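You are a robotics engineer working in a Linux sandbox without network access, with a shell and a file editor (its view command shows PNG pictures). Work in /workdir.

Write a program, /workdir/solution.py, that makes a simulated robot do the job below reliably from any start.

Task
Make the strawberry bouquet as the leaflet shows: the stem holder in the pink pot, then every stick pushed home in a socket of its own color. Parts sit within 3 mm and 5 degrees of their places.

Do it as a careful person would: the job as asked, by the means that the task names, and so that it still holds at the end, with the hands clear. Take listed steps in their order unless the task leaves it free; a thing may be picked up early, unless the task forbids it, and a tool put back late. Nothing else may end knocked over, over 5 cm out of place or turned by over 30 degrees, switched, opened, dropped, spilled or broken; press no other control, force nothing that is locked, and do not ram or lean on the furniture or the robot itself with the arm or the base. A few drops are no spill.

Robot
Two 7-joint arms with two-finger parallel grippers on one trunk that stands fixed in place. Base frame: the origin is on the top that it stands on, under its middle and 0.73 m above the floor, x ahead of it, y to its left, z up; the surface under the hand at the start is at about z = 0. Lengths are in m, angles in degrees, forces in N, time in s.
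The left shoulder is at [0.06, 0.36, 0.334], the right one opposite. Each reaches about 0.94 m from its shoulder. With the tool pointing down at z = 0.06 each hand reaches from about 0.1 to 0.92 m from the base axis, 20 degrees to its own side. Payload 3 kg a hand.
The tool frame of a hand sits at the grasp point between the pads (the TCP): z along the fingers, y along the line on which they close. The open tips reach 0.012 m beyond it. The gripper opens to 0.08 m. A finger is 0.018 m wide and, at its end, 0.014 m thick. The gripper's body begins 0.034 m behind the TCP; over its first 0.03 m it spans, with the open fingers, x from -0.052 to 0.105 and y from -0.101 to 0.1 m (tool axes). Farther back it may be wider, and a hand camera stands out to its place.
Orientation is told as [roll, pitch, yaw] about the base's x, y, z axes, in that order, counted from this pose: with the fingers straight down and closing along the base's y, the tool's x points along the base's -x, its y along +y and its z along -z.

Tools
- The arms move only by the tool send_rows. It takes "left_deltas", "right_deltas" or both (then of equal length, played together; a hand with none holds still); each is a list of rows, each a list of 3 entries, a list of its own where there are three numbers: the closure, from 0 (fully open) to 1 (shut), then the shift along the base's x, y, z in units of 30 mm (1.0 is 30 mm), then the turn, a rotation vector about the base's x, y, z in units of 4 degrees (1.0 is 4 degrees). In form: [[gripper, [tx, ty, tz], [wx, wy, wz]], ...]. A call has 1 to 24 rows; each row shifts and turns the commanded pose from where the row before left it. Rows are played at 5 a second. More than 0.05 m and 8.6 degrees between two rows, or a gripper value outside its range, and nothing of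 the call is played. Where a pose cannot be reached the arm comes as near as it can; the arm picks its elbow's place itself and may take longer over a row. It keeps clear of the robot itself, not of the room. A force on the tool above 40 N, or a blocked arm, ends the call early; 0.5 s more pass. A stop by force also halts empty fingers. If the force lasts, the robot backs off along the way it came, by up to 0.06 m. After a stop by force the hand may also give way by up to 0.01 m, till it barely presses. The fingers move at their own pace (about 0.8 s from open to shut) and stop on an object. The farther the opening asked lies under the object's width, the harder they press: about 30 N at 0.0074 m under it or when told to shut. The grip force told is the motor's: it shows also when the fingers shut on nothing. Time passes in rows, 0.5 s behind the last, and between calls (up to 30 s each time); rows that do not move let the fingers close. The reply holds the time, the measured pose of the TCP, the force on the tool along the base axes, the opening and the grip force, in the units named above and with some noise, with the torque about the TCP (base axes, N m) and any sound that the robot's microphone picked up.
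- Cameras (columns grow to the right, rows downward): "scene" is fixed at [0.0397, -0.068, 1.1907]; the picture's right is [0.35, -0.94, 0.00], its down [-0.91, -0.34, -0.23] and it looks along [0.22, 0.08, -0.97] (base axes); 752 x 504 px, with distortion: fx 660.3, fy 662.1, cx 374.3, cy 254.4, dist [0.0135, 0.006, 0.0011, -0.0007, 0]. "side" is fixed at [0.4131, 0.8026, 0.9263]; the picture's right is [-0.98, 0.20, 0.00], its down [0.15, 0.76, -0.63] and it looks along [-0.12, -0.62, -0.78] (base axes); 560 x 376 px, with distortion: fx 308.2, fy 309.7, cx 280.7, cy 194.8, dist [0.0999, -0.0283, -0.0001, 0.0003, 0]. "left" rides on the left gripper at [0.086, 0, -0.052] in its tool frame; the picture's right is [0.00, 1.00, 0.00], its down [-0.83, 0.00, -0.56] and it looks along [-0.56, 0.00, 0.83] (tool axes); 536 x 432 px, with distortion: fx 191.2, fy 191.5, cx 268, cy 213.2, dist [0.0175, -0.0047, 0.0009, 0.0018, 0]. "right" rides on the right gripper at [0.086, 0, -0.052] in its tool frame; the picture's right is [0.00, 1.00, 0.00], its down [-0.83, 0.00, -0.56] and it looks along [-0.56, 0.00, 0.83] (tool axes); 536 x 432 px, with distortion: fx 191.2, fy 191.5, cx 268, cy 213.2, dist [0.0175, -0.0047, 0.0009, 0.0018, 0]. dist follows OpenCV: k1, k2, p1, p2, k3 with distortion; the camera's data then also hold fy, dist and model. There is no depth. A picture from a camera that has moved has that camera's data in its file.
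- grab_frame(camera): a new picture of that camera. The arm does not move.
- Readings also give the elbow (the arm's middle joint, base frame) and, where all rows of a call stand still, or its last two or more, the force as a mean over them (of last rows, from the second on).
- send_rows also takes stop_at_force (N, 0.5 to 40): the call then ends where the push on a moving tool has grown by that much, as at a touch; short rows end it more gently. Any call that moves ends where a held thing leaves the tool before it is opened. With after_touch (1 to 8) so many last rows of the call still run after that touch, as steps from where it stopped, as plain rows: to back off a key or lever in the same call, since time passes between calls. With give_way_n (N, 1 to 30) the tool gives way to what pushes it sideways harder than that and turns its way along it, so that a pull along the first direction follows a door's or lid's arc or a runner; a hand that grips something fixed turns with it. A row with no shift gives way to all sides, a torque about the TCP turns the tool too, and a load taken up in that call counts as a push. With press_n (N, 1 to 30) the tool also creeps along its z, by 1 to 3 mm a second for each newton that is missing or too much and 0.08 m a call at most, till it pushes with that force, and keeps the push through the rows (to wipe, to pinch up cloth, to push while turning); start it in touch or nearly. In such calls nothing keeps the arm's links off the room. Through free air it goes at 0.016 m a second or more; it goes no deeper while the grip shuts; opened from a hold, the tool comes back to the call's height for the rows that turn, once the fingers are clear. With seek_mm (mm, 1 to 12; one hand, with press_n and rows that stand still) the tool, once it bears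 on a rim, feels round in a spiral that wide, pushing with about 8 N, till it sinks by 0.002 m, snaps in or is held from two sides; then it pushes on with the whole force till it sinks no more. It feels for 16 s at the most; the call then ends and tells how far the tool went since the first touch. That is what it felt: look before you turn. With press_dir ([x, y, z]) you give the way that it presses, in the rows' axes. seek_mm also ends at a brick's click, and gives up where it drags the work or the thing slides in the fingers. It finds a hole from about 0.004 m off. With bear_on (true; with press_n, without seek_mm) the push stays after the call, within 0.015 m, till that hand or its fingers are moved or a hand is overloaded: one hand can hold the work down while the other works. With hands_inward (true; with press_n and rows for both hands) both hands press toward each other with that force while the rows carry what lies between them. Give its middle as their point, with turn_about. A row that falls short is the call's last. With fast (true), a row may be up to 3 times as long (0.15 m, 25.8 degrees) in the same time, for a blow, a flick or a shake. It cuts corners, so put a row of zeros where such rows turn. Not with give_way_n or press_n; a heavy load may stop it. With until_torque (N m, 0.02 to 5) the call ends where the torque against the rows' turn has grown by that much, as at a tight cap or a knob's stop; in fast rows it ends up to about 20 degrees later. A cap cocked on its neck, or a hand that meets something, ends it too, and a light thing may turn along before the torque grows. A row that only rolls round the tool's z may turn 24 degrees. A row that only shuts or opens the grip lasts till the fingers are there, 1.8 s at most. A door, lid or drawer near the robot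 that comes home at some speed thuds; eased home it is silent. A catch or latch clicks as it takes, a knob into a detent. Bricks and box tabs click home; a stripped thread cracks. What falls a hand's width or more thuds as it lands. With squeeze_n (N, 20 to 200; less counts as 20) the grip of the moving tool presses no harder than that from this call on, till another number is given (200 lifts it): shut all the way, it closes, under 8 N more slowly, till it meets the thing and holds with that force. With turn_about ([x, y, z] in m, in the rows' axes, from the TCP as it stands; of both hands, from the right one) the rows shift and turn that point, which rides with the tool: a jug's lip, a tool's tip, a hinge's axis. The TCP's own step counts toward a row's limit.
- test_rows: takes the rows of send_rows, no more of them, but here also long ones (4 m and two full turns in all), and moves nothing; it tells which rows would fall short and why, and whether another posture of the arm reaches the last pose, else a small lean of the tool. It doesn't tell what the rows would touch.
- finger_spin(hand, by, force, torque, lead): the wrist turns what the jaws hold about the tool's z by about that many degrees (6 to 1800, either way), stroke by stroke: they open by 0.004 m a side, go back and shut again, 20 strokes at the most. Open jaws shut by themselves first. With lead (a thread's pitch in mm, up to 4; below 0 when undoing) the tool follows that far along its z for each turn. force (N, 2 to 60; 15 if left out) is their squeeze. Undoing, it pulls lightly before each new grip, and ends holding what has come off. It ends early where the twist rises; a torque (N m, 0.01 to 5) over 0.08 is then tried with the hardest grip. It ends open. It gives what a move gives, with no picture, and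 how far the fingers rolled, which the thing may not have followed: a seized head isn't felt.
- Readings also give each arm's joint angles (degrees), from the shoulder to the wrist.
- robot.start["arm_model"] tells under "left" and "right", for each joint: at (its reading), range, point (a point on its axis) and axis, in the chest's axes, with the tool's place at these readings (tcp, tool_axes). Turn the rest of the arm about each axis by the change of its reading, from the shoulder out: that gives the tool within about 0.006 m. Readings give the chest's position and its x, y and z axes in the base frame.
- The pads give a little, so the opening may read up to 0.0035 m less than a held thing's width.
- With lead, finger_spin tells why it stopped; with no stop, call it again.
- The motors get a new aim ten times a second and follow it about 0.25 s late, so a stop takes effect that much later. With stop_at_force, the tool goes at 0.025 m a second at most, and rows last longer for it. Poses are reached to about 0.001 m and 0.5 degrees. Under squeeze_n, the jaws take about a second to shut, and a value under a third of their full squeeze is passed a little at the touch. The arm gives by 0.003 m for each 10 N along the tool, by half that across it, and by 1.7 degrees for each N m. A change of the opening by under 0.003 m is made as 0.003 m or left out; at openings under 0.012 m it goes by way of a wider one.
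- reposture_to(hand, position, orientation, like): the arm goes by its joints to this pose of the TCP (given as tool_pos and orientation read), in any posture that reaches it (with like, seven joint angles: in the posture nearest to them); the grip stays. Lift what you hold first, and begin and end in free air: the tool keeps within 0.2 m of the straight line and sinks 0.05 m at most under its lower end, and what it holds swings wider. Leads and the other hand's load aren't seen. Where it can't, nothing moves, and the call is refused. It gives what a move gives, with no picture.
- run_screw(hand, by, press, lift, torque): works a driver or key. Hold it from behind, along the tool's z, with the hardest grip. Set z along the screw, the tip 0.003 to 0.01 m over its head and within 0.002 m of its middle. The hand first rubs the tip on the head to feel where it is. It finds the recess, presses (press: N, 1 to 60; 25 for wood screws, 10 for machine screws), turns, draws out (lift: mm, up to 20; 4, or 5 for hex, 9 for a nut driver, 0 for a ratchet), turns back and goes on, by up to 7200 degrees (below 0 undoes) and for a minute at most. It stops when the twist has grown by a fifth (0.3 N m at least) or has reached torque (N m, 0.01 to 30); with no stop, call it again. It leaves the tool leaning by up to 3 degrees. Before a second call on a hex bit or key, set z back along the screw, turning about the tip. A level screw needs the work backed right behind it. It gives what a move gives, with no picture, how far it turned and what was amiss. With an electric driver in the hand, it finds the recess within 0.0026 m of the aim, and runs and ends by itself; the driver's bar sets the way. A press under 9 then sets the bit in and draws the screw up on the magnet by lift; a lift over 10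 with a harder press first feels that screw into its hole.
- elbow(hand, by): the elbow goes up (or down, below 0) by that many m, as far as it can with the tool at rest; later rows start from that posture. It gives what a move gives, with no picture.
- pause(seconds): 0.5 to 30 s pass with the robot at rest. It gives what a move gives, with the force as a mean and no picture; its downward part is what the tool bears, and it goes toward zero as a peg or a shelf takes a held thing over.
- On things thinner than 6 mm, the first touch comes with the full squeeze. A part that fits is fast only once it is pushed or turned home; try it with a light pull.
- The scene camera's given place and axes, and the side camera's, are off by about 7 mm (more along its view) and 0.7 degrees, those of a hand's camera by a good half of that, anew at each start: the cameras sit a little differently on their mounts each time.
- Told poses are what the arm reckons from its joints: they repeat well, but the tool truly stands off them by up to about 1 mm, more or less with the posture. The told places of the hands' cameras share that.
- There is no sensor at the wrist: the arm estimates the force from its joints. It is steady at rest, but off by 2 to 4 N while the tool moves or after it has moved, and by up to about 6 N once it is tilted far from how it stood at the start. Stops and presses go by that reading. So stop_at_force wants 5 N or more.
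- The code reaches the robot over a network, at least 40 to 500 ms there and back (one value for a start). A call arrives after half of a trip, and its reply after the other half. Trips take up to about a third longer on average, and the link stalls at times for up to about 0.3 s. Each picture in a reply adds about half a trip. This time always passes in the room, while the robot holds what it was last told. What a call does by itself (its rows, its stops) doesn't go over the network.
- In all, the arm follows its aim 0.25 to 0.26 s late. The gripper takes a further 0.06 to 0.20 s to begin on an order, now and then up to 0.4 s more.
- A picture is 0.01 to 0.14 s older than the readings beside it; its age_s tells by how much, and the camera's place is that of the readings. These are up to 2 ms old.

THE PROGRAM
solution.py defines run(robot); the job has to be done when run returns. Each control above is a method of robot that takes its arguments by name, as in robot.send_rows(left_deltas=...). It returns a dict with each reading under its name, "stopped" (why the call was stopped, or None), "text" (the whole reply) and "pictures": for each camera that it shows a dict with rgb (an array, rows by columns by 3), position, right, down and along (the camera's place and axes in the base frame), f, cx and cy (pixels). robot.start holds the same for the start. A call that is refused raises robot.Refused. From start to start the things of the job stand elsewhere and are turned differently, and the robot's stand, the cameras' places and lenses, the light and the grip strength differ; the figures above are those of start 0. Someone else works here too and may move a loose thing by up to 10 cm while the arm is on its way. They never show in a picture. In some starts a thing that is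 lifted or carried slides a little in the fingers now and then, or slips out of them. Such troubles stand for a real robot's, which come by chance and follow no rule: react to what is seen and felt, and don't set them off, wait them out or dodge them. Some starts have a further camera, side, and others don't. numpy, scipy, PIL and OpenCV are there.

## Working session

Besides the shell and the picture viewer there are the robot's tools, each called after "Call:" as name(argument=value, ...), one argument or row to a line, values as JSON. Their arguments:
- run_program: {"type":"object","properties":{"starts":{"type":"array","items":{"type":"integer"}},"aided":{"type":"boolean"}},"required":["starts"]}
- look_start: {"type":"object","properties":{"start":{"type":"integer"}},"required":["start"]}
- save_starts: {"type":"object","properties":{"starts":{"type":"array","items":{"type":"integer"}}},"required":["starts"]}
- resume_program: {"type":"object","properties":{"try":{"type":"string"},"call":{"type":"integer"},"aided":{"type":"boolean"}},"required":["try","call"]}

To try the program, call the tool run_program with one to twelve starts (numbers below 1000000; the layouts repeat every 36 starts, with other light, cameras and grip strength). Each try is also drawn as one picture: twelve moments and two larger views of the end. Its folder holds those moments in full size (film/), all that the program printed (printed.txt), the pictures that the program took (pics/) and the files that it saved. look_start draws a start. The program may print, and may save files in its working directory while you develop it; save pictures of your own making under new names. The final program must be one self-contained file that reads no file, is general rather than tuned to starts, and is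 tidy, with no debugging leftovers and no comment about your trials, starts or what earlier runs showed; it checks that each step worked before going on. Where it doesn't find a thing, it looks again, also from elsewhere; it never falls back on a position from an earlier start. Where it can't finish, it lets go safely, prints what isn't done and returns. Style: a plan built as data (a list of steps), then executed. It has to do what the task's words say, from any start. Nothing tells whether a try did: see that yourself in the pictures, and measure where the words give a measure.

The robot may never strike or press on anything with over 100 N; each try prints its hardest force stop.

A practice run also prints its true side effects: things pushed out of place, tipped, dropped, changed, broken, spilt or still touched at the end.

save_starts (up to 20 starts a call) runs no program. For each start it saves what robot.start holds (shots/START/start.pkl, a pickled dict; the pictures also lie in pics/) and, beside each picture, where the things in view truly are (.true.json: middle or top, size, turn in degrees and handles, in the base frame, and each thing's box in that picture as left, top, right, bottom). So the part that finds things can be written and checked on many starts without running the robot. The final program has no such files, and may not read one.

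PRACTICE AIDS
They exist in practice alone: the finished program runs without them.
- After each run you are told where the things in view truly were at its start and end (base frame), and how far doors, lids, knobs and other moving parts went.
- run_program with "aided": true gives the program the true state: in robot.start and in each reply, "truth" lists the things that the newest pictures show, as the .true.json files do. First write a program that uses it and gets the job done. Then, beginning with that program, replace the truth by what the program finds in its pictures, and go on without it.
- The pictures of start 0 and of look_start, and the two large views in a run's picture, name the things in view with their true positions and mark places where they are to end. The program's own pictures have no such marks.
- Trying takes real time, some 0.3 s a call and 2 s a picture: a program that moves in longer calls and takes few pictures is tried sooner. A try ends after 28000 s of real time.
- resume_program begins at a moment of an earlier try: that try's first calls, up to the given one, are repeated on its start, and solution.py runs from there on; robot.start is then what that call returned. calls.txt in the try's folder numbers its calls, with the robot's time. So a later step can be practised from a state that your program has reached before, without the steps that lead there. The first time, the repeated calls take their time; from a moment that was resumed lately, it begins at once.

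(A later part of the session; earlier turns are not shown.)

```bash
cd /workdir && cat src/i_job.py
```

```text
# ---------------------------------------------------------------------------- doing things

TOUCH, GENTLE, FIRM = 7, 20, 30  # N: a touch, the grip on a head, and that on a shaft
CLOSE_LOOK = 25 * MM  # how far from a tight grasp a second picture is taken
HOVER = 5 * MM  # height of a stick's tip over its socket for the last picture
OVERSHOOT = 7 * MM  # how far beyond its place a thing is aimed, so that a touch ends the move
TWIST = 2.5 * DEG  # how far a heart's face may be turned from its place
PATIENCE = 9  # attempts after which a stick is put down to be picked up afresh
FEELERS = (0, 2 * MM, -2 * MM)  # where the tip is tried, toward the camera and away from it


def squared_up(thing, grasp):
    """The thing's frame in the tool's, once the pads have drawn it to their middle and laid it flat against them."""
    short, aside = grasp.settings[4:6]
    middle, turn = place(thing.frame @ grasp.tool, np.array([[0, -aside, short]]))[0], np.eye(3)
    if thing.kind and not grasp.on_head:
        turn = turn_onto(thing.axis, across(thing.axis, EY))
    elif thing.kind and thing.kind.flat and abs(thing.frame[1, 1]) > 0.7:
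        turn = turn_onto(thing.frame[:3, 1], EY * thing.frame[1, 1])
    return pose(across(middle, EY), turn) @ pose(-middle) @ thing.frame


class Job(Workplace):
    """The handling of the things; each action checks its outcome and raises Setback if it failed."""

    def __init__(self, robot):
        super().__init__(robot)
        self.shunned = []  # tool poses that did not work
        self.attempts = 0  # to plant the stick in hand
        self.pot_places = []  # where the pot stood at first, and where someone else has put it since

    @property
    def planner(self):
        return Planner(self.table, self.hands, self.shunned)

    @property
    def loaded(self):
        return next((hand for hand in self.hands.values() if hand.held), None)

    def go_to_start(self, way, posture=None):
        try:
            self.travel(way.hand, way.posture if posture is None else posture)
        except Setback:
            self.shunned.append(way.tool)
            raise

    @contextmanager
    def taking(self, way, posture=None):
        """Goes to the start of the way.  After a setback the hand comes back there, and the way is shunned."""
        self.go_to_start(way, posture)
        start = way.hand.tool
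        try:
            yield
        except Setback as setback:
            if not isinstance(setback, Slide):
                self.shunned.append(way.tool)
            way.hand.move(start, step=0.01, stop_at_force=20)
            raise

    def ease(self, hand, goal, force=TOUCH):
        """A straight move that ends at a touch.  Returns how far from the goal it ended."""
        stopped = hand.move(goal, step=5 * MM, stop_at_force=force)
        if stopped and "force" not in stopped:
            raise held_up(hand, stopped)
        return norm(hand.tool[:3, 3] - goal[:3, 3]) if stopped else 0.0

    def back_off(self, hand):
        """Out along the way in, and on for as long again where there is room."""
        shift = -hand.tool[:3, 2] * BACK_OFF
        twice = self.farther(hand, hand.posture, shift, 2) is not None
        hand.move(shifted(hand.tool, shift * (1 + twice)), step=0.01, stop_at_force=20)

    def farther(self, hand, posture, shift, times=1):
        """The posture after so many straight moves, if the last leads into more open room; else None."""
        trail = hand.arm.follow(posture, shifted(hand.arm.tool(posture), shift * times))
        if trail is not None:
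            gaps = self.clearance(hand).free(trail[len(trail) * (times - 1) // times:])
            if gaps.min() >= min(gaps[0] - MM, 8 * MM):
                return trail[-1]
        return None

    def release(self, hand, play):
        hand.held = None
        hand.grip(hand.opening + 2 * MM + 2 * play)

    def go_in(self, way, seen):
        """Brings the open fingers round the thing by sight.  Returns its frame in the tool's."""
        hand, grasp, thing = way.hand, way.grasp, way.thing
        for distance in (CLOSE_LOOK, 0) if grasp.cost > 2 else (0,):
            if seen is None:
                raise Setback("a thing is not where it was seen")
            if not way.suits(seen):
                raise Setback("a thing has moved")
            short = self.ease(hand, backed(shifted(way.tool, way.shift_for(seen)), distance))
            if short > 3 * MM:
                raise Setback(f"the {hand.name} hand met something on its way in")
            if short:
                hand.move(backed(hand.tool, 0.7 * MM))
            if distance:
                seen = self.spot(thing, self.look(hand), [seen.frame]) or seen
        return invert(hand.tool) @ seen.frame

    def shut(self, way, squeeze):
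        """Shuts the fingers, and tells if they stop at the thing's width."""
        hand, grasp, on_head = way.hand, way.grasp, way.thing.kind and way.grasp.on_head
        hand.grip(0, GENTLE if on_head else squeeze)
        return max(grasp.width - 6 * MM, EMPTY) < hand.opening < grasp.width + (8 if on_head else 3) * MM

    @contextmanager
    def reaching(self, way):
        """Brings the hand to a thing on the table, and gives the thing's frame in the tool's."""
        hand = way.hand
        self.park(self.other(hand))
        if self.clearance(hand).hand(hand.tool[None], hand.opening, shut_to=0)[0][0] < 3 * MM:
            self.park(hand)
        hand.grip(min(hand.opening, way.grasp.opening))
        with self.taking(way):
            hand.grip(way.grasp.opening)
            yield self.go_in(way, self.spot(way.thing, self.look(hand)))

    def drag(self, way):
        """Slides a lying stick along under the fingertips."""
        hand, press = way.hand, dict(press_n=5, press_dir=[0, 0, -1])
        with self.reaching(way):
            hand.send([(np.zeros(3), np.zeros(3))] * 5, **press)
            if hand.move(shifted(hand.tool, way.exit[0]), step=4 * MM, stop_at_force=15, **press):
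                self.shunned.append(way.tool)
        hand.move(backed(hand.tool), step=0.01, stop_at_force=20)
        self.survey()

    def pick(self, way):
        hand, thing = way.hand, way.thing
        with self.reaching(way) as frame:
            if not self.shut(way, FIRM):
                hand.grip(way.grasp.opening)
                raise Setback(f"the {hand.name} hand did not get hold")
            hand.take(thing, squared_up(thing.at(frame), way.grasp))
            self.table.remove(thing)
            self.attempts = 0
            start = hand.tool
            for shift in way.exit:
                if self.ease(hand, shifted(start, shift), 15) > 0.02:
                    self.ease(hand, start)
                    self.release(hand, 4 * MM)
                    raise Setback("a thing is caught where it lies")

    def hand_over(self, giver, going_on):
        ways = self.planner.hand_over(giver, going_on)
        if ways is None:
            raise Detour("the hands find no way to meet")
        (give, take), taker = ways, self.other(giver)
        self.park(taker)
        self.go_to_start(give)
        take.thing = giver.load
        taker.grip(take.grasp.opening)
        if not (self.find_load(giver) or self.find_load(giver)):
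            raise Detour("the stick cannot be made out between the hands")
        if not take.suits(giver.load):
            raise Slide("the stick has turned in the fingers")
        held = giver.held
        with self.taking(take):
            seen = self.spot(giver.load, self.look(taker, without=giver), jostled(giver.load.frame))
            if seen is None or not take.suits(seen):
                raise Slide("the stick is not where it was between the hands")
            frame = self.go_in(take, seen)
            giver.grip(0, GENTLE)  # a stick breaks between two firm grips
            giver.held = None  # the taker may draw the stick out of the giver's fingers
            if not self.shut(take, GENTLE) and (giver.opening > EMPTY or taker.opening < EMPTY):
                giver.held = held
                taker.grip(take.grasp.opening)
                raise Setback(f"the {taker.name} hand did not get hold")
        taker.take(held, squared_up(held.at(frame), take.grasp))
        self.release(giver, RELEASE)
        if not take.grasp.on_head:
            taker.grip(0, FIRM)
        giver.move(backed(giver.tool), stop_at_force=20)
        self.park(giver)

    def take_aim(self, way, far):
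        """Looks from over the socket.  Returns the holder as seen from here, and the tool pose that puts the stick home."""
        hand = way.hand
        view = self.look(hand)
        if self.has_slid(hand, view, by_tip=far):
            raise Slide("the stick has slid in the fingers")
        holder = self.spot_in_pot(view)
        home, tool = home_in(holder, way.socket), way.tool if far else hand.tool
        tilt = np.cross((tool @ hand.held.frame)[:3, 2], home[:3, 2]) * far
        axes = Rotation.from_rotvec(tilt).as_matrix() @ (tool @ hand.held.frame)[:3, :3]
        length = EZ * hand.held.kind.length
        return holder, pose(place(home, -length[None])[0], axes) @ pose(length) @ invert(hand.held.frame)

    def insert(self, way):
        """Pushes the held stick home and lets go."""
        hand, table = way.hand, self.table
        out = table.home(way.socket)[:3, 2]
        self.park(self.other(hand))
        with self.taking(way, self.farther(hand, way.posture, out * 0.03)):
            holder, target = self.take_aim(way, far=True)
            for feeler in FEELERS:
                if self.ease(hand, shifted(target, out * (SOCKET_DEPTH + HOVER))) > 3 * MM:
                    raise Setback("the stick met something on its way to the socket")
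                holder, target = self.take_aim(way, far=False)
                aim = shifted(target, feeler * unit(across(target[:3, 0], out)))
                self.ease(hand, shifted(aim, out * (SOCKET_DEPTH + HOVER - 2 * MM)))
                short = self.ease(hand, shifted(aim, -out * OVERSHOOT))
                if 0 < short < OVERSHOOT + 4 * MM:
                    break
                hand.move(shifted(aim, out * (SOCKET_DEPTH + HOVER + 3 * MM)), step=0.01)
                if not short:
                    raise Detour("the stick finds no bottom")
            else:
                raise Detour("the stick does not find its socket")
        home = home_in(holder, way.socket)
        stick = Stick(hand.held.kind, pose(home[:3, 3], axes_from(out, hand.load.frame[:3, 0])), socket=way.socket)
        hold = hand.held.frame
        table.sticks.append(stick)
        self.leave_standing(hand, stick)
        for _ in range(2 * stick.kind.flat):
            twist = (offset(home, stick.frame)[1] @ out + np.pi / 2) % np.pi - np.pi / 2
            if abs(twist) < TWIST:
                break
            if self.ease(hand, stick.frame @ pose(axes=spin(2, -twist)) @ invert(hold)) < 3 * MM:
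                hand.grip(0, GENTLE)  # the pads turn the heart's face outward again
            self.leave_standing(hand, stick)
        stick.frame = table.holder.frame @ invert(holder.frame) @ stick.frame

    def leave_standing(self, hand, stick):
        """Lets go of a stick in its socket, backs off and looks at it."""
        hand.held = None
        hand.grip(stick.kind.thickness + 9 * MM)
        self.back_off(hand)
        if not self.stands(stick, self.look(hand)):
            stick.socket = None
            raise Setback("the stick is not seen standing in its socket")

    def set_down(self, hand, target):
        """Lowers the held thing till it touches, lets go and backs off."""
        self.ease(hand, shifted(target, EZ * 0.02))
        self.ease(hand, shifted(target, -EZ * 5 * MM))
        frame, kind = hand.load.frame, hand.held.kind
        if hand.tool[2, 3] - target[2, 3] > 5 * MM and not kind:  # a stick that hangs low lies down by itself
            raise Detour("something is in the way of setting down")
        self.release(hand, 6 * MM)
        self.back_off(hand)
        if kind:
            self.table.sticks.append(Stick(kind, frame))
        else:
            self.table.holder = make_holder(frame)

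    def unload(self):
        """Puts what is held on a free spot, by way of the other hand where it must."""
        for slope in np.array([12, 12, 12, 70]) * DEG:
            way = self.planner.lay_down(self.loaded, slope)
            if way:
                break
            if self.loaded.held.kind:
                with suppress(Detour):
                    self.hand_over(self.loaded, for_laying_down)
        else:
            raise Setback("there is no place to put a thing down")
        self.park(self.other(way.hand))
        with self.taking(way):
            self.set_down(way.hand, way.tool)
        self.survey()

    def deliver(self, hand):
        """Gets the held stick into a socket, changing hands where it must."""
        outlook = Outlook(self.planner, hand.held.kind)
        for _ in range(4):
            if hand.on_head and angle_between(-hand.held.axis, spin(1, 15 * DEG) @ EZ) < 53 * DEG and hand.measured < 5:
                self.park(self.other(hand))
                way = self.planner.plant(hand, outlook.urgency) if self.measure_hold(hand) else None
                if cost_of(way) < min(outlook.handing_on(hand, True) + 3, IMPOSSIBLE):
                    return self.insert(way)
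            self.hand_over(hand, outlook.going_on)
            hand = self.other(hand)
        raise Detour("the stick cannot be brought to a socket")

    def clear_away(self, way):
        """Moves a stick out of the way."""
        if way.drags:
            self.drag(way)
        else:
            self.pick(way)
            self.unload()

    def fetch(self, wanted, going_on):
        """Picks up the one of wanted() that is most pressing, first clearing away what lies in the way."""
        for _ in range(8):
            if not wanted():
                raise Setback("the next thing is not in sight")
            way = self.planner.toward(wanted(), going_on)
            if way is None:
                break
            if way.thing in wanted() and not way.drags:
                self.pick(way)
                return way.hand
            self.clear_away(way)
        raise Setback("the next thing is out of reach")

    # The steps of the plan.

    def draw_pot(self):
        """Where the arms have no room to work round the pot, takes it by its wall and draws it a little aside."""
        if all(norm(self.table.pot.position - spot) > POT_PLAY + 6 * MM for spot in self.pot_places):
            self.pot_places.append(self.table.pot.position)
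        way = None if self.loaded else self.planner.draw_pot(self.pot_places)
        if way is None:
            return
        hand = way.hand
        with self.reaching(way):
            try:
                if not self.shut(way, FIRM):
                    raise Setback(f"the {hand.name} hand did not get hold of the pot")
                for shift in (EZ * 3 * MM, way.exit[0], -EZ * 3 * MM):
                    self.ease(hand, shifted(hand.tool, shift), 20)
            finally:
                hand.grip(way.grasp.opening)
        hand.move(backed(hand.tool), step=0.01, stop_at_force=20)
        self.survey()

    def seat_holder(self):
        if self.loaded and self.loaded.held.kind:
            self.unload()
        hand = self.loaded or self.fetch(lambda: [self.table.holder], anyhow)
        way, table = self.planner.seat(hand), self.table
        if way is None:
            self.unload()
            raise Detour("the pot is out of this hand's reach")
        axes = (way.tool @ hand.held.frame)[:3, :3]
        self.park(self.other(hand))
        with self.taking(way):
            view = self.look(hand)
            held, own_view = self.refit_hold(hand, view, (7, 4, 2.5, 1.5))
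            if evidence(held, own_view) > SEEN:
                hand.held.frame = held.frame
            pot = self.spot(table.pot, view)
            if pot is None or norm(pot.position - table.pot.position) > 0.01:
                raise Setback("the pot has moved")
            seat = pose(pot.position + EZ * HOLDER_SEAT, axes)
            self.set_down(hand, seat @ invert(hand.held.frame))
        seen = self.spot(table.holder, self.look(hand), [seat])
        if seen is None or norm(seen.position - seat[:3, 3]) > 6 * MM:
            raise Setback("the holder is not seen to sit in the pot")
        table.holder.frame = pose(table.pot.position + EZ * HOLDER_SEAT, axes_from(EZ, seen.frame[:3, 0]))

    def make_room(self, kind):
        """Moves away the sticks that the bouquet would fence in once it has this kind."""
        for _ in range(5):
            way = None if self.loaded else self.planner.fenced_in(kind)
            if way is None:
                return
            self.clear_away(way)

    def plant_stick(self, kind):
        self.attempts += 1
        if self.loaded and (self.loaded.held.kind is not kind or self.attempts > PATIENCE):
            self.unload()
        if not self.loaded:
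            outlook = Outlook(self.planner, kind)
            if not outlook.possible:
                raise Setback(f"no socket for a {kind.name} can be reached")
            self.fetch(lambda: self.table.waiting(kind), outlook.going_on)
        self.deliver(self.loaded)

    def let_go(self):
        """Puts down whatever is still held, and takes both hands out of the way."""
        for _ in range(3):
            with suppress(Exception):
                if self.loaded:
                    self.unload()
                for hand in self.hands.values():
                    self.park(hand)


# ---------------------------------------------------------------------------- the plan

@dataclass(frozen=True)
class Step:
    """One line of the plan; it is due until the bouquet has this many sticks of the kind."""
    action: str
    kind: Kind = None
    count: int = 0
    tries: int = 25

    def due(self, table):
        if self.kind is None:
            return not table.seated
        return table.seated and table.planted(self.kind) < self.count

    def carry_out(self, job):
        getattr(job, self.action)(*[self.kind] * (self.kind is not None))


PLAN = [Step("draw_pot", tries=4), Step("seat_holder")] + [
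    step for kind in KINDS
    for step in [Step("make_room", kind, 1, tries=5)] + [Step("plant_stick", kind, count + 1) for count in range(kind.count)]]
SURVEYS = 25
KNOCKS = 4  # after so many the table is not as it was understood, and the work is given up


def work_through(job, tries):
    """Carries out the steps that are due.  Tells whether there was any."""
    busy = False
    for step in PLAN:
        while step.due(job.table) and tries[step] < step.tries:
            tries[step] += 1
            busy = True
            try:
                step.carry_out(job)
                break
            except Detour as detour:
                print(f"Another way is needed: {detour}.")
    return busy


def run(robot):
    job, tries = Job(robot), dict.fromkeys(PLAN, 0)
    for _ in range(SURVEYS):
        try:
            job.survey()
            if not work_through(job, tries):
                break
        except Exception as setback:  # whatever it was, a new survey starts from what is there
            print(f"Setback: {setback}.")
        if job.knocks >= KNOCKS:
            break
    job.let_go()
    if not job.table.seated:
        print("Not done: the stem holder is not in the pot.")
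    for kind in KINDS:
        if job.table.free_sockets(kind):
            print(f"Not done: {len(job.table.free_sockets(kind))} of the sockets for a {kind.name} are empty.")
```

```bash
cd /workdir && cat src/g_work.py src/e_find.py
```

```text
# Where each hand's camera stands in a survey: x, y and which way it is turned.
STATIONS = {"left": [(0.42, 0.53, -10), (0.28, 0.49, 20), (0.27, 0.31, 0), (0.42, 0.30, -50), (0.41, 0.12, -80),
                     (0.24, 0.14, -30), (0.34, 0.0, 30)],
            "right": [(0.42, -0.40, 10), (0.27, -0.38, 0), (0.24, -0.20, 25), (0.42, -0.20, 60), (0.41, -0.01, 90),
                      (0.22, -0.04, 40), (0.35, 0.08, -20)]}
SURVEY_HEIGHT = 0.295
SEEN = 0.25  # the evidence from which on a thing counts as seen


def aimed_cameras(spots, target, yaws):
    """Tool poses that put the camera on the spots, looking at the target."""
    along = unit(target - spots)
    down = unit(across(heading(yaws), along))
    return pose(spots, np.stack([np.cross(down, along), down, along], -1)) @ invert(CAMERA_MOUNT)


def backdrop(eyes, points):
    """Where the lines of sight through the points meet the table's top; far away if they don't."""
    rays = unit(points - eyes)
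    return eyes + rays * eyes[..., 2:] / np.maximum(-rays[..., 2:], 0.01)


def before_green(table, eyes, points):
    """Whether the points are seen with the open table behind them."""
    ground = backdrop(eyes, points)
    return table.inside(ground, 0.03) & (np.abs(ground[..., 0] - table.middle[0] - 0.26) < 0.22)


def held_up(hand, reason):
    """A move that the robot refused has touched nothing."""
    return (Detour if reason.startswith("refused") else Setback)(f"the {hand.name} hand was held up ({reason})")


def best_fit(trials, reaches, unseen=0.5):
    """Fits each thing to its picture.  Returns the one borne out best, the first being favoured, and its evidence."""
    rated = []
    for thing, view in trials:
        fit([thing], [view], reaches)
        rated.append((thing, evidence(thing, view, unseen)))
    return max(rated, key=lambda pair: pair[1] * (1.15 if pair is rated[0] else 1))


def jostled(frame):
    """The frame, and the same a little off in each direction."""
    return [frame, *shifted(frame, np.vstack([np.eye(3), -np.eye(3)]) * 6 * MM)]


class Workplace:
    """The robot, together with what it knows of the table."""

    def __init__(self, robot):
        self.robot, self.readings, self.knocks = robot, robot.start, 0
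        self.hands = {name: Hand(self, name) for name in HANDS}
        self.cameras = {name: Camera() for name in HANDS}
        self.table = Table(*green_extent([View(picture, Camera()) for picture in robot.start["pictures"].values()]))

    def call(self, control, **arguments):
        try:
            self.readings = getattr(self.robot, control)(**arguments)
        except self.robot.Refused as refusal:
            return f"refused: {refusal}"
        for hand in self.hands.values():
            if hand.held and (hand.opening < EMPTY or f"({hand.name} hand): the held thing left" in str(self.readings["stopped"])):
                hand.held, hand.closure = None, 1 - hand.opening / FULL_OPENING
                raise Setback(f"the {hand.name} hand has lost its load")
        return self.readings["stopped"]

    def other(self, hand):
        return self.hands[OTHER[hand.name]]

    def clearance(self, hand, things=None):
        return Clearance(hand.arm, self.table, self.table.obstacles() if things is None else things, hand.opening,
                         self.other(hand).balls(), hand.held and hand.held.balls())

    def travel(self, hand, posture, things=None):
        if hand.arm.apart(hand.posture, posture) < 8 * MM:
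            return
        route = self.clearance(hand, things).route(hand.posture, posture)
        if route is None:
            raise Detour(f"the {hand.name} hand has no clear way")
        for waypoint in route:
            stopped = hand.swing(waypoint)
            if stopped:
                self.knocks += "force" in stopped
                raise held_up(hand, stopped)

    def park(self, hand, things=None):
        self.travel(hand, rest_posture(hand.arm), things)

    def go_to_any(self, hand, tools, costs, things=None):
        """Goes to the cheapest of the tool poses that is in free air and can be reached.  Tells if there was one."""
        clear = self.clearance(hand, things)
        roomy = np.nonzero(np.min([*clear.hand(tools, hand.opening), clear.load(tools)], 0) > 12 * MM)[0]
        index, postures, strain = clear.postures_for(tools[roomy], hand.posture, 10 * DEG, 1)
        for posture in postures[np.argsort(0.5 * strain + costs[roomy[index]])[:12:4]]:
            with suppress(Detour):
                self.travel(hand, posture, things)
                return True
        return False

    def look(self, hand, without=None):
        """A picture from the hand's camera, less its own gripper; its place is reckoned from the tool's."""
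        view = View(self.robot.grab_frame(camera=hand.name)["pictures"][hand.name], self.cameras[hand.name])
        view.told = hand.tool @ CAMERA_MOUNT
        view.hide_gripper(hand.tool, hand.opening)
        loads = [some.load.balls() for some in self.hands.values() if some.held and some is not without]
        view.bodies = np.vstack([POLE, self.other(hand).arm.balls(self.other(hand).posture, self.other(hand).opening),
                                 hand.balls()[:15], *loads])
        return view

    def look_from(self, hand, spot, target, yaw, things):
        """A picture from the nearest viewpoint that can be reached, or None."""
        toward_middle = -np.sign(spot[1])
        changes = grid([0, -0.04, 0.04], np.array([0, 0.05, 0.1]) * toward_middle, [0, 0.03, 0.06, 0.1, 0.15, 0.2],
                       np.array([0, -25, 25, -55, 55, -90, 90]) * DEG)
        tools = aimed_cameras(spot + changes[:, :3], target, yaw + changes[:, 3])
        if not self.go_to_any(hand, tools, 15 * norm(changes[:, :3]) + 0.5 * np.abs(changes[:, 3]), things):
            return None
        view = self.look(hand)
        view.paint_balls(view.open, view.bodies, MM)
        return view

    def survey(self):
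        """Looks over the whole table, from places that differ a little each time, and models it anew."""
        things, views = np.vstack([self.table.obstacles(), self.table.unseen()]), []
        for hand in sorted(self.hands.values(), key=lambda hand: hand.held is not None):
            self.park(hand)
        for hand in self.hands.values():
            for x, y, yaw in STATIONS[hand.name] + RANDOM.uniform(-1, 1, (7, 3)) * [0.02, 0.02, 20]:
                target = self.table.middle + [x, y, 0]
                views.append(self.look_from(hand, target + EZ * SURVEY_HEIGHT, target, yaw * DEG, things))
            self.park(hand, things)
        in_hand = [hand.held for hand in self.hands.values() if hand.held]
        self.table = read_table(list(filter(None, views)), in_hand, self.table)

    def shown(self, thing, view, twin=None):
        """The picture, less the parts where the robot or other things hide this one."""
        return view.clear_for(twin or thing, np.vstack([self.table.obstacles(thing), view.bodies]))

    def stands(self, stick, view):
        """Fits a stick that was just pushed home to the picture, and tells if it leans no more than its socket allows."""
        view, upright = self.shown(stick, view), stick.axis
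        fit([stick], [view], (7, 4, 2.5, 1.5))
        return evidence(stick, view) > SEEN and angle_between(stick.axis, upright) < 6 * DEG

    def spot(self, thing, view, guesses=(), play=None, needed=SEEN):
        """A twin of the thing where the picture shows it, near its frame or the guessed ones; or None.

        An arm's told pose is off by a little, differently in each posture, so a hand is steered by
        where its own camera shows a thing from close by.
        """
        play = play or (([3, 3, 2.5], [2, 2, 4]) if thing.kind else ([3, 3, 1], [0.2, 0.2, 2]))
        trials = [thing.at(frame).loosened(leeway(*play)) for frame in list(guesses) or [thing.frame]]
        best, borne_out = best_fit([(trial, self.shown(thing, view, trial)) for trial in trials], (7, 4, 2.5, 1.5))
        return best if borne_out > needed else None

    def spot_in_pot(self, view):
        """The seated holder as the picture shows it, going by the pot's rim, which the sticks hide least."""
        pot, holder = self.table.pot, self.table.holder
        seen = self.spot(pot, view, needed=0.2)
        if seen is None or norm(seen.position - pot.position) > 8 * MM:
            raise Setback("the pot is not where it was seen")
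        shift = self.spot(pot, view, play=(1, 0.2), needed=-1).position - pot.position
        return self.spot(holder, view, [shifted(holder.frame, shift)], (0.5, [0.2, 0.2, 1.2]), needed=-1)

    def refit_hold(self, hand, view, reaches, guesses=()):
        """The held thing fitted to the picture, and the picture with its place told in the tool's frame."""
        view = view.relative_to(hand.tool)
        return best_fit([(hand.held.at(frame), view) for frame in list(guesses) or [hand.held.frame]], reaches)[0], view

    def measure_hold(self, hand):
        """Finds out where the held stick's tip is, by looking at it before bare table.  Tells if it was seen."""
        hand.measured += 1
        things = np.vstack([self.table.obstacles(), POLE, *(some.arm.foot for some in self.hands.values())])
        clear = Clearance(None, self.table, things, 0, things[:0])
        for attempt in range(4):
            scale = RANDOM.uniform(min(attempt / 3, 0.6), 1, (600, 1))
            shifts, turns = (RANDOM.normal(0, size, (600, 3)) * scale for size in (0.1, 0.5))
            tools = pose(hand.tool[:3, 3] + shifts, Rotation.from_rotvec(turns).as_matrix() @ hand.tool[:3, :3])
            eyes = place(tools, CAMERA_MOUNT[None, :3, 3])
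            ground = backdrop(eyes, place(tools, np.linspace(hand.held.position, hand.held.tip, 4)[1:]))
            room = clear.to_points(np.linspace(0.7 * eyes + 0.3 * ground, ground, 16, axis=2))
            bare = ((unit(ground - eyes)[:, -1, 2] < -0.55) & (room[:, -1] > 0.025) & self.table.inside(ground[:, -1], 0.1)
                    & (ground[:, -1, 0] > 0.15) & (tools[:, 2, 3] < 0.55))
            costs = 10 * norm(shifts) + 2 * norm(turns) - 20 * room.sum(1)
            if bare.any() and self.go_to_any(hand, tools[bare], costs[bare]):
                view = self.look(hand)
                view.shaded = True
                trial, view = self.refit_hold(hand, view, (10, 6, 3, 2, 1.5), jostled(hand.held.frame))
                if evidence(trial, view) > SEEN and coloured(trial, view) > 0.45 and shows_tip(view, trial):
                    hand.confirmed = hand.confirmed + 1 if norm(trial.tip - hand.held.tip) < 2.5 * MM else 0
                    hand.held.frame = trial.frame
                    return True
        return False

    def look_across(self, hand):
        """The other hand's picture of the plane in which the held stick can swing, or None."""
        watcher, tool, reach = self.other(hand), hand.tool, norm(hand.held.balls()[:, :3]).max() + 0.01
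        plane = place(tool, rings([(reach * share, 0) for share in (0.4, 0.7, 1)])[:, [0, 2, 1]])
        sides = unit(RANDOM.normal([0, 0, 0.3], 0.4, (800, 3)) + np.outer(RANDOM.choice([-1, 1], 800), EY))
        eyes = place(tool, sides * RANDOM.uniform(0.19, 0.26, (800, 1)))
        marks = np.vstack([plane[:24:3], np.linspace(hand.load.position, hand.load.tip, 8)])
        sight_lines = np.linspace(eyes[:, None], marks, 10, axis=2)[:, :, :-1]
        hidden = ball_gap(balls(sight_lines, 0).reshape(-1, 9, 4), place_balls(tool, BODY_BALLS)).reshape(800, -1) < 0
        costs = 5 * (1 - np.abs(sides[:, 1])) + 6 * hidden.mean(1) + 3 * (1 - before_green(self.table, eyes[:, None], marks).mean(1))
        costs += 4 * (norm(eyes - (watcher.tool @ CAMERA_MOUNT)[:3, 3]) < 0.12)  # a second look is from elsewhere
        some = np.repeat(np.argsort(costs)[:150], 3)
        tools = aimed_cameras(eyes[some], tool[:3, 3], RANDOM.uniform(0, 2 * np.pi, len(some)))
        if not self.go_to_any(watcher, tools, costs[some], np.vstack([self.table.obstacles(), balls(plane, 0.015)])):
            return None
        return self.look(watcher, without=hand)

    def find_load(self, hand):
        """Finds the held stick, wherever it has swung or slid to between the pads.  Tells if it was seen."""
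        view = self.look_across(hand)
        if view is None:
            return False
        held, tool = hand.held, hand.tool
        turns, belows, asides = grid(np.arange(0, 360, 3) * DEG, [0] if hand.on_head else span(0.022, held.kind.length, 0.005),
                                     np.array([-8, -4, 0, 4, 8]) * MM).T
        frames = pose(axes=spin(1, turns)) @ pose(np.outer(belows, held.axis) + np.outer(asides, np.cross(EY, held.axis)),
                                                  held.frame[:3, :3])
        mask = view.open.copy()
        view.paint_balls(mask, view.bodies)
        heads = fuse([view], place(tool @ frames, held.core), View.colours, [mask])[..., SHADE[held.kind.colour]].mean(1)
        shafts = fuse([view], place(tool @ frames, np.outer(-span(*held.shaft, 5 * MM), EZ)), View.lines, [mask]).mean(1)
        votes, guesses = shafts * (1 if hand.on_head else heads), [held.frame]
        for _ in range(6):
            guesses.append(frames[np.argmax(votes)])
            votes[(norm(frames[:, :3, 3] - guesses[-1][:3, 3]) < 0.015) & (frames[:, :3, 2] @ guesses[-1][:3, 2] > 0.98)] = 0
        trials = [gripped(held, frame).at(tool @ frame) for frame in guesses]
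        for trial in trials:
            trial.leeway = leeway(4, [1, 5, 10 * held.kind.flat + 0.01])
        seen, borne_out = best_fit([(trial, self.shown(held, view, trial)) for trial in trials], (7, 4, 2.5, 1.5), unseen=0.1)
        if borne_out > SEEN:
            hand.take(held, invert(tool) @ seen.frame)
        return borne_out > SEEN

    def has_slid(self, hand, view, by_tip):
        trial, view = self.refit_hold(hand, view, (4, 2.5, 1.5))
        gain = evidence(trial, view) - evidence(hand.held, view)
        return (hand.confirmed < 2 and norm(trial.tip - hand.held.tip) > 2.2 * MM
                and gain > (0.02 if by_tip and shows_tip(view, trial) else 0.1))
# ---------------------------------------------------------------------------- finding the things

CELL = 4 * MM
TABLE_WIDTH = 1.24
FLOOR_PLAN = np.stack(np.meshgrid(np.arange(0, 0.9, CELL), np.arange(-0.9, 0.9, CELL), [0], indexing="ij"), -1)[:, :, 0]


def layer(views, height, colours, masks=None, plan=FLOOR_PLAN):
    """A map of how much the views agree on each of the colours at this height."""
    shades = [SHADE[colour] for colour in colours]
    return fuse(views, plan + EZ * height, lambda view, pixels: view.colours(pixels, shades), masks).astype(np.float32)


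def contrast(image, inside, outside):
    """The image's mean over one stencil less its mean over another, at every place."""
    return cv2.filter2D(image, -1, (inside / inside.sum() - outside / outside.sum()).astype(np.float32),
                        borderType=cv2.BORDER_CONSTANT)


def match(image, stencils, reach, yaws, allowed):
    """Where, and how turned, stencils(x, y) give the most contrast: (contrast, frame)."""
    cells = np.arange(-int(reach / CELL), int(reach / CELL) + 1) * CELL
    x, y = np.meshgrid(cells, cells, indexing="ij")
    best = (-1, None)
    for yaw in yaws:
        scores = contrast(image, *stencils(x * np.cos(yaw) + y * np.sin(yaw), y * np.cos(yaw) - x * np.sin(yaw))) * allowed
        cell = np.unravel_index(np.argmax(scores), scores.shape)
        if scores[cell] > best[0]:
            best = (scores[cell], pose(FLOOR_PLAN[cell], spin(2, yaw)))
    return best


def band(x, y, inner, outer):
    return (np.hypot(x, y) >= inner) & (np.hypot(x, y) < outer)


def green_extent(views):
    """How far the table's green is seen to reach: (right, left, front)."""
    green, xs, ys = np.minimum(layer(views, 0, ["table"])[..., 0], 0.4), FLOOR_PLAN[:, 0, 0], FLOOR_PLAN[0, :, 1]
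    ahead, aside = (ndimage.gaussian_filter1d(green.mean(axis), 2, order=1) for axis in (1, 0))
    front = xs[np.argmin(ahead * (xs > 0.55))]
    left = ys[np.argmin(aside - np.interp(ys - TABLE_WIDTH, ys, aside, 0))]
    return left - TABLE_WIDTH, left, front


class Table:
    """What is known of the table: the walls to its right and front, and the things on it."""

    def __init__(self, right, left, front):
        self.right, self.left, self.front = right, left, front
        self.pot = self.holder = self.leaflet = None
        self.racks, self.sticks = [], []
        self.middle = np.array([front - 0.745, left - 0.583, 0])  # where the robot's base would stand in front of it
        # The next workplace, to the left, has a tray and a leaflet of its own.
        self.next_door = [make_block(pose([front - 0.505, left + 0.125, 0]), (0.29, 0.22)),
                          make_leaflet(pose([front - 0.228, left + 0.265, 0]))]

    def inside(self, points, margin=0.0):
        return (points[..., 1] > self.right + margin) & (points[..., 1] < self.left - margin) & (points[..., 0] < self.front - margin)

    def fixed_gap(self, points):
        return np.min([points[..., 2], points[..., 1] - self.right, self.front - points[..., 0]], 0)

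    def things(self, *ignored):
        every = [self.pot, self.holder, self.leaflet, *self.racks, *self.sticks, *self.next_door]
        return [thing for thing in every if thing and thing not in ignored]

    def obstacles(self, *ignored):
        return np.vstack([thing.balls() for thing in self.things(*ignored)])

    def unseen(self):
        """A roof over the room that things may take up wherever they stand."""
        foot = self.front - 0.275
        roof = grid(span(0.22, foot - 0.05, 0.02), span(self.right + 0.1, self.left, 0.02), [0.155])
        slope = grid(span(foot, self.front - 0.09, 0.015), span(self.right + 0.2, self.left - 0.2, 0.02), [0])
        bouquet = [stick.position + rings([(0.04, 0.01), (0.08, 0.01)], 16) for stick in self.sticks if stick.socket is not None]
        return balls(np.vstack([roof, slope + np.outer(slope[:, 0] - foot, 1.5 * EZ)] + bouquet), 0.01)

    @property
    def seated(self):
        return (self.holder is not None and norm((self.holder.position - self.pot.position)[:2]) < 8 * MM
                and abs(self.holder.position[2] - HOLDER_SEAT) < 3 * MM)

    def free_sockets(self, kind):
        taken = [stick.socket for stick in self.sticks]
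        return [socket for socket, (wanted, _) in enumerate(SOCKETS) if wanted is kind and socket not in taken]

    def planted(self, kind):
        return kind.count - len(self.free_sockets(kind))

    def waiting(self, kind=None):
        return [stick for stick in self.sticks if stick.socket is None and kind in (None, stick.kind)]

    def bouquet(self, kinds):
        """The sticks of these kinds as they will stand."""
        return [Stick(kind, self.home(socket, SOCKET_PLAY), socket=socket)
                for socket, (kind, _) in enumerate(SOCKETS) if kind in kinds]

    def remove(self, thing):
        if thing is self.holder:
            self.holder = None
        else:
            self.sticks.remove(thing)

    def home(self, socket, sag=0.0):
        return home_in(self.holder, socket, sag)


def masks_without(views, things):
    """For each picture, the parts that show none of these things."""
    masks = [view.open.copy() for view in views]
    for (view, mask), thing in itertools.product(zip(views, masks), things):
        for solid in thing.solids:
            if solid.colour != "leaf":  # sticks may lie on the holder's plate
                view.paint(mask, place(thing.frame, solid.points), 1)
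    return masks


def find_furniture(table, views):
    """The leaflet, the pot and the racks."""
    def foot(x, y):
        beyond = np.abs(y) - LEAFLET_WIDTH / 2
        return ((x > -0.008) & (x < 0) & (beyond < 0)) | ((np.abs(x) < 0.02) & (beyond > 0) & (beyond < 0.04)), \
            (x > 0) & (x < 0.03) & (beyond < 0)
    score, frame = match(layer(views, 0, ["table"])[..., 0], foot, 0.26, np.arange(-40, 41, 2) * DEG,
                         table.inside(FLOOR_PLAN, 0.08) & (FLOOR_PLAN[..., 0] > 0.3))
    if score < 0.3:
        raise Setback("the leaflet is not in sight")
    table.leaflet = make_leaflet(frame)

    on_table, (radius, height) = table.inside(FLOOR_PLAN), POT_RIM
    pink = layer(views, height, ["pink"], masks_without(views, [table.leaflet]))[..., 0]  # the leaflet shows pots too
    score, frame = match(pink, lambda x, y: (
        band(x, y, radius - 10 * MM, radius), band(x, y, radius + 4 * MM, radius + 14 * MM)), 0.09, [0], on_table)
    if score < 0.12:
        raise Setback("the pot is not in sight")
    table.pot = make_pot(frame)

    wood = layer(views, RACK_HEIGHT, ["wood"])[..., 0]
    for holes in RACK_HOLES:
        def block(x, y):
            beyond = np.maximum(np.abs(x) - holes[0] * RACK_PITCH / 2, np.abs(y) - holes[1] * RACK_PITCH / 2)
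            return beyond < 0, (beyond > 0) & (beyond < 0.02)
        score, frame = match(wood, block, 0.17, np.arange(-90, 90, 3) * DEG, on_table)
        if score < 0.25:
            raise Setback("a rack is not in sight")
        table.racks.append(make_block(frame, np.array(holes) * RACK_PITCH))


def find_holder(table, views, needed):
    """The holder, on the table or in the pot."""
    _, frame = match(layer(views, 5 * MM, ["leaf"])[..., 0], lambda x, y: (
        band(x, y, 0, HOLDER_RADIUS), band(x, y, HOLDER_RADIUS, 0.07)), 0.075, [0], table.inside(FLOOR_PLAN))
    spots = np.vstack([place(mouth, np.outer([-4 * MM, -14 * MM], EZ)) for _, mouth in SOCKETS])
    shades = np.repeat([SHADE[kind.socket_colour] for kind, _ in SOCKETS], 2)
    x, y, yaw = grid(span(-6, 6, 3) * MM, span(-6, 6, 3) * MM, np.arange(-45, 45, 2) * DEG).T
    frames = np.vstack([pose(middle + np.outer(x, EX) + np.outer(y, EY), spin(2, yaw))
                        for middle in (frame[:3, 3], table.pot.position + EZ * HOLDER_SEAT)])
    votes = fuse(views, place(frames, spots), View.colours)
    scores = votes[:, np.arange(len(spots)), shades].mean(1)
    if scores.max() < needed:
        raise Setback("the stem holder is not in sight")
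    table.holder = make_holder(frames[np.argmax(scores)])


class StickSearch:
    """Finds the sticks one by one, the surest first; what is explained no longer counts as evidence."""

    def __init__(self, table, views, in_hand):
        self.table, self.views, self.in_hand = table, views, in_hand
        self.masks = masks_without(views, table.things(table.pot, *table.racks))
        self.explain(table.pot.position + rings([POT_RIM, (0.05, 0)]))

    def explain(self, points):
        for view, mask in zip(self.views, self.masks):
            view.paint(mask, points, 1)

    def missing(self, kind):
        return kind.count - sum(thing.kind is kind for thing in self.table.sticks + self.in_hand)

    def head_votes(self, sticks):
        """How much of each stick's head shows in its colour."""
        spots = np.array([place(stick.frame, stick.core) for stick in sticks])
        votes = fuse(self.views, spots, View.colours, self.masks)
        return votes[np.arange(len(sticks)), :, [SHADE[stick.kind.colour] for stick in sticks]].mean(1)

    def shaft_votes(self, kind, head, axes):
        """How much a shaft shows behind the head, for each direction."""
        spots = head - axes[:, None] * span(28 * MM, kind.length - 4 * MM, 8 * MM)[:, None]
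        votes = fuse(nearest_views(self.views, head), spots, View.lines)
        return np.sort(votes, 1)[:, :int(0.85 * votes.shape[1])].mean(1)

    def settle(self, stick):
        """The guess, turned and fitted to the pictures."""
        if stick.kind.flat:
            turned = [Stick(stick.kind, stick.frame @ pose(axes=spin(2, roll)), stick.racked, stick.socket)
                      for roll in np.arange(0, 180, 10) * DEG]
            stick = turned[np.argmax(self.head_votes(turned))]
        fit([stick], nearest_views(self.views, stick.position), (4, 2.5, 1.5))
        return stick

    def standing_guesses(self):
        guesses = [Stick(kind, self.table.home(socket), socket=socket)
                   for socket, (kind, _) in enumerate(SOCKETS) if self.table.seated]
        for rack, holes in zip(self.table.racks, RACK_HOLES):
            feet = grid(*[(np.arange(count) - (count - 1) / 2) * RACK_PITCH for count in holes], [RACK_FLOOR])
            guesses += [Stick(kind, rack.frame @ pose(foot + EZ * kind.length), racked=True)
                        for foot in feet for kind in KINDS]
        return [self.settle(stick) for stick, vote in zip(guesses, self.head_votes(guesses)) if vote > 0.12]

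    def loose_guesses(self):
        table, count = self.table, 6000
        near_table = (FLOOR_PLAN[0, :, 1] > table.right) & (FLOOR_PLAN[0, :, 1] < table.left + 0.15)
        plan = FLOOR_PLAN[FLOOR_PLAN[:, 0, 0] < table.front][:, near_table]
        heights = np.arange(6, 120, 8) * MM
        axes = heading(np.arange(count) * np.pi * (3 - 5 ** 0.5), np.arcsin(np.linspace(-0.65, 1, count)))
        x, y = np.meshgrid(*[np.arange(-8, 9) * CELL] * 2)
        kinds = [kind for kind in KINDS if self.missing(kind)]
        maps = [layer(self.views, height, [kind.colour for kind in kinds], self.masks, plan) for height in heights if kinds]
        for index, kind in enumerate(kinds):
            scores = np.array([contrast(one[..., index], band(x, y, 0, 14 * MM), band(x, y, 0.022, 0.032))
                               + cv2.blur(one[..., index], (5, 5)) for one in maps]) / 2
            peaks = np.argwhere((scores == ndimage.maximum_filter(scores, (5, 7, 7))) & (scores > 0.15))
            for level, row, column in sorted(peaks, key=lambda peak: -scores[tuple(peak)])[:self.missing(kind) + 4]:
                head = plan[row, column] + EZ * heights[level]
                possible = axes[head[2] - axes[:, 2] * kind.length > -6 * MM]
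                votes, tried = self.shaft_votes(kind, head, possible), np.zeros((1, 3))
                for apart in np.array([0, 12, 12, 35, 35, 60, 60]) * DEG:  # clutter gets many votes, so look far and wide
                    left = votes * ((possible @ tried.T).max(1) < np.cos(apart))
                    if left.max() > 0.6 * votes.max():
                        tried = np.vstack([tried, possible[np.argmax(left)]])
                        yield self.settle(Stick(kind, pose(head, axes_from(tried[-1]))))

    def take_best(self, guesses, needed, wanted=lambda stick: True):
        """Takes over the guesses that the pictures bear out well enough."""
        sharp = {stick: 1 if stick.standing else np.sqrt(support(stick, nearest_views(self.views, stick.position)).prod())
                 for stick in guesses}
        while guesses := [stick for stick in guesses if self.missing(stick.kind) and wanted(stick)
                          and all(norm(stick.position - found.position) > 0.018 for found in self.table.sticks)]:
            scores = self.head_votes(guesses) * [sharp[stick] for stick in guesses]
            if scores.max() < needed:
                return
            best = guesses[np.argmax(scores)]
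            self.table.sticks.append(best)
            self.explain(place(best.frame, best.solids[0].points))

    def run(self, earlier):
        """It takes less to believe in as many planted sticks as the earlier table had."""
        standing = self.standing_guesses()
        self.take_best(standing, 0.45)
        self.take_best(standing, 0.15, lambda stick: not stick.racked and self.table.planted(stick.kind) < earlier.planted(stick.kind))
        self.take_best(list(self.loose_guesses()), 0.12)


def read_table(views, in_hand, earlier):
    """A model of the table from the pictures of a survey; the cameras are trued up on the way."""
    table = Table(*green_extent(views))
    cameras = list({view.camera: None for view in views})
    find_furniture(table, views)
    things = [table.pot, table.leaflet] + table.racks
    fit(things, views, (7, 5, 3, 2), things + cameras)
    if all(thing.kind for thing in in_hand):
        find_holder(table, views, 0.07 if earlier.planted(KINDS[1]) else 0.15)  # planted sticks hide much of it
        fit([table.holder], views, (3, 2, 1.5))
    StickSearch(table, views, in_hand).run(earlier)
    if sum(map(table.planted, KINDS)) < sum(map(earlier.planted, KINDS)) / 2 - 1:
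        raise Setback("the bouquet cannot be made out")
    found = table.things(*table.next_door)
    fit(found, views, (2, 1.5), found + cameras + [view.wobble for view in views])
    return table
```

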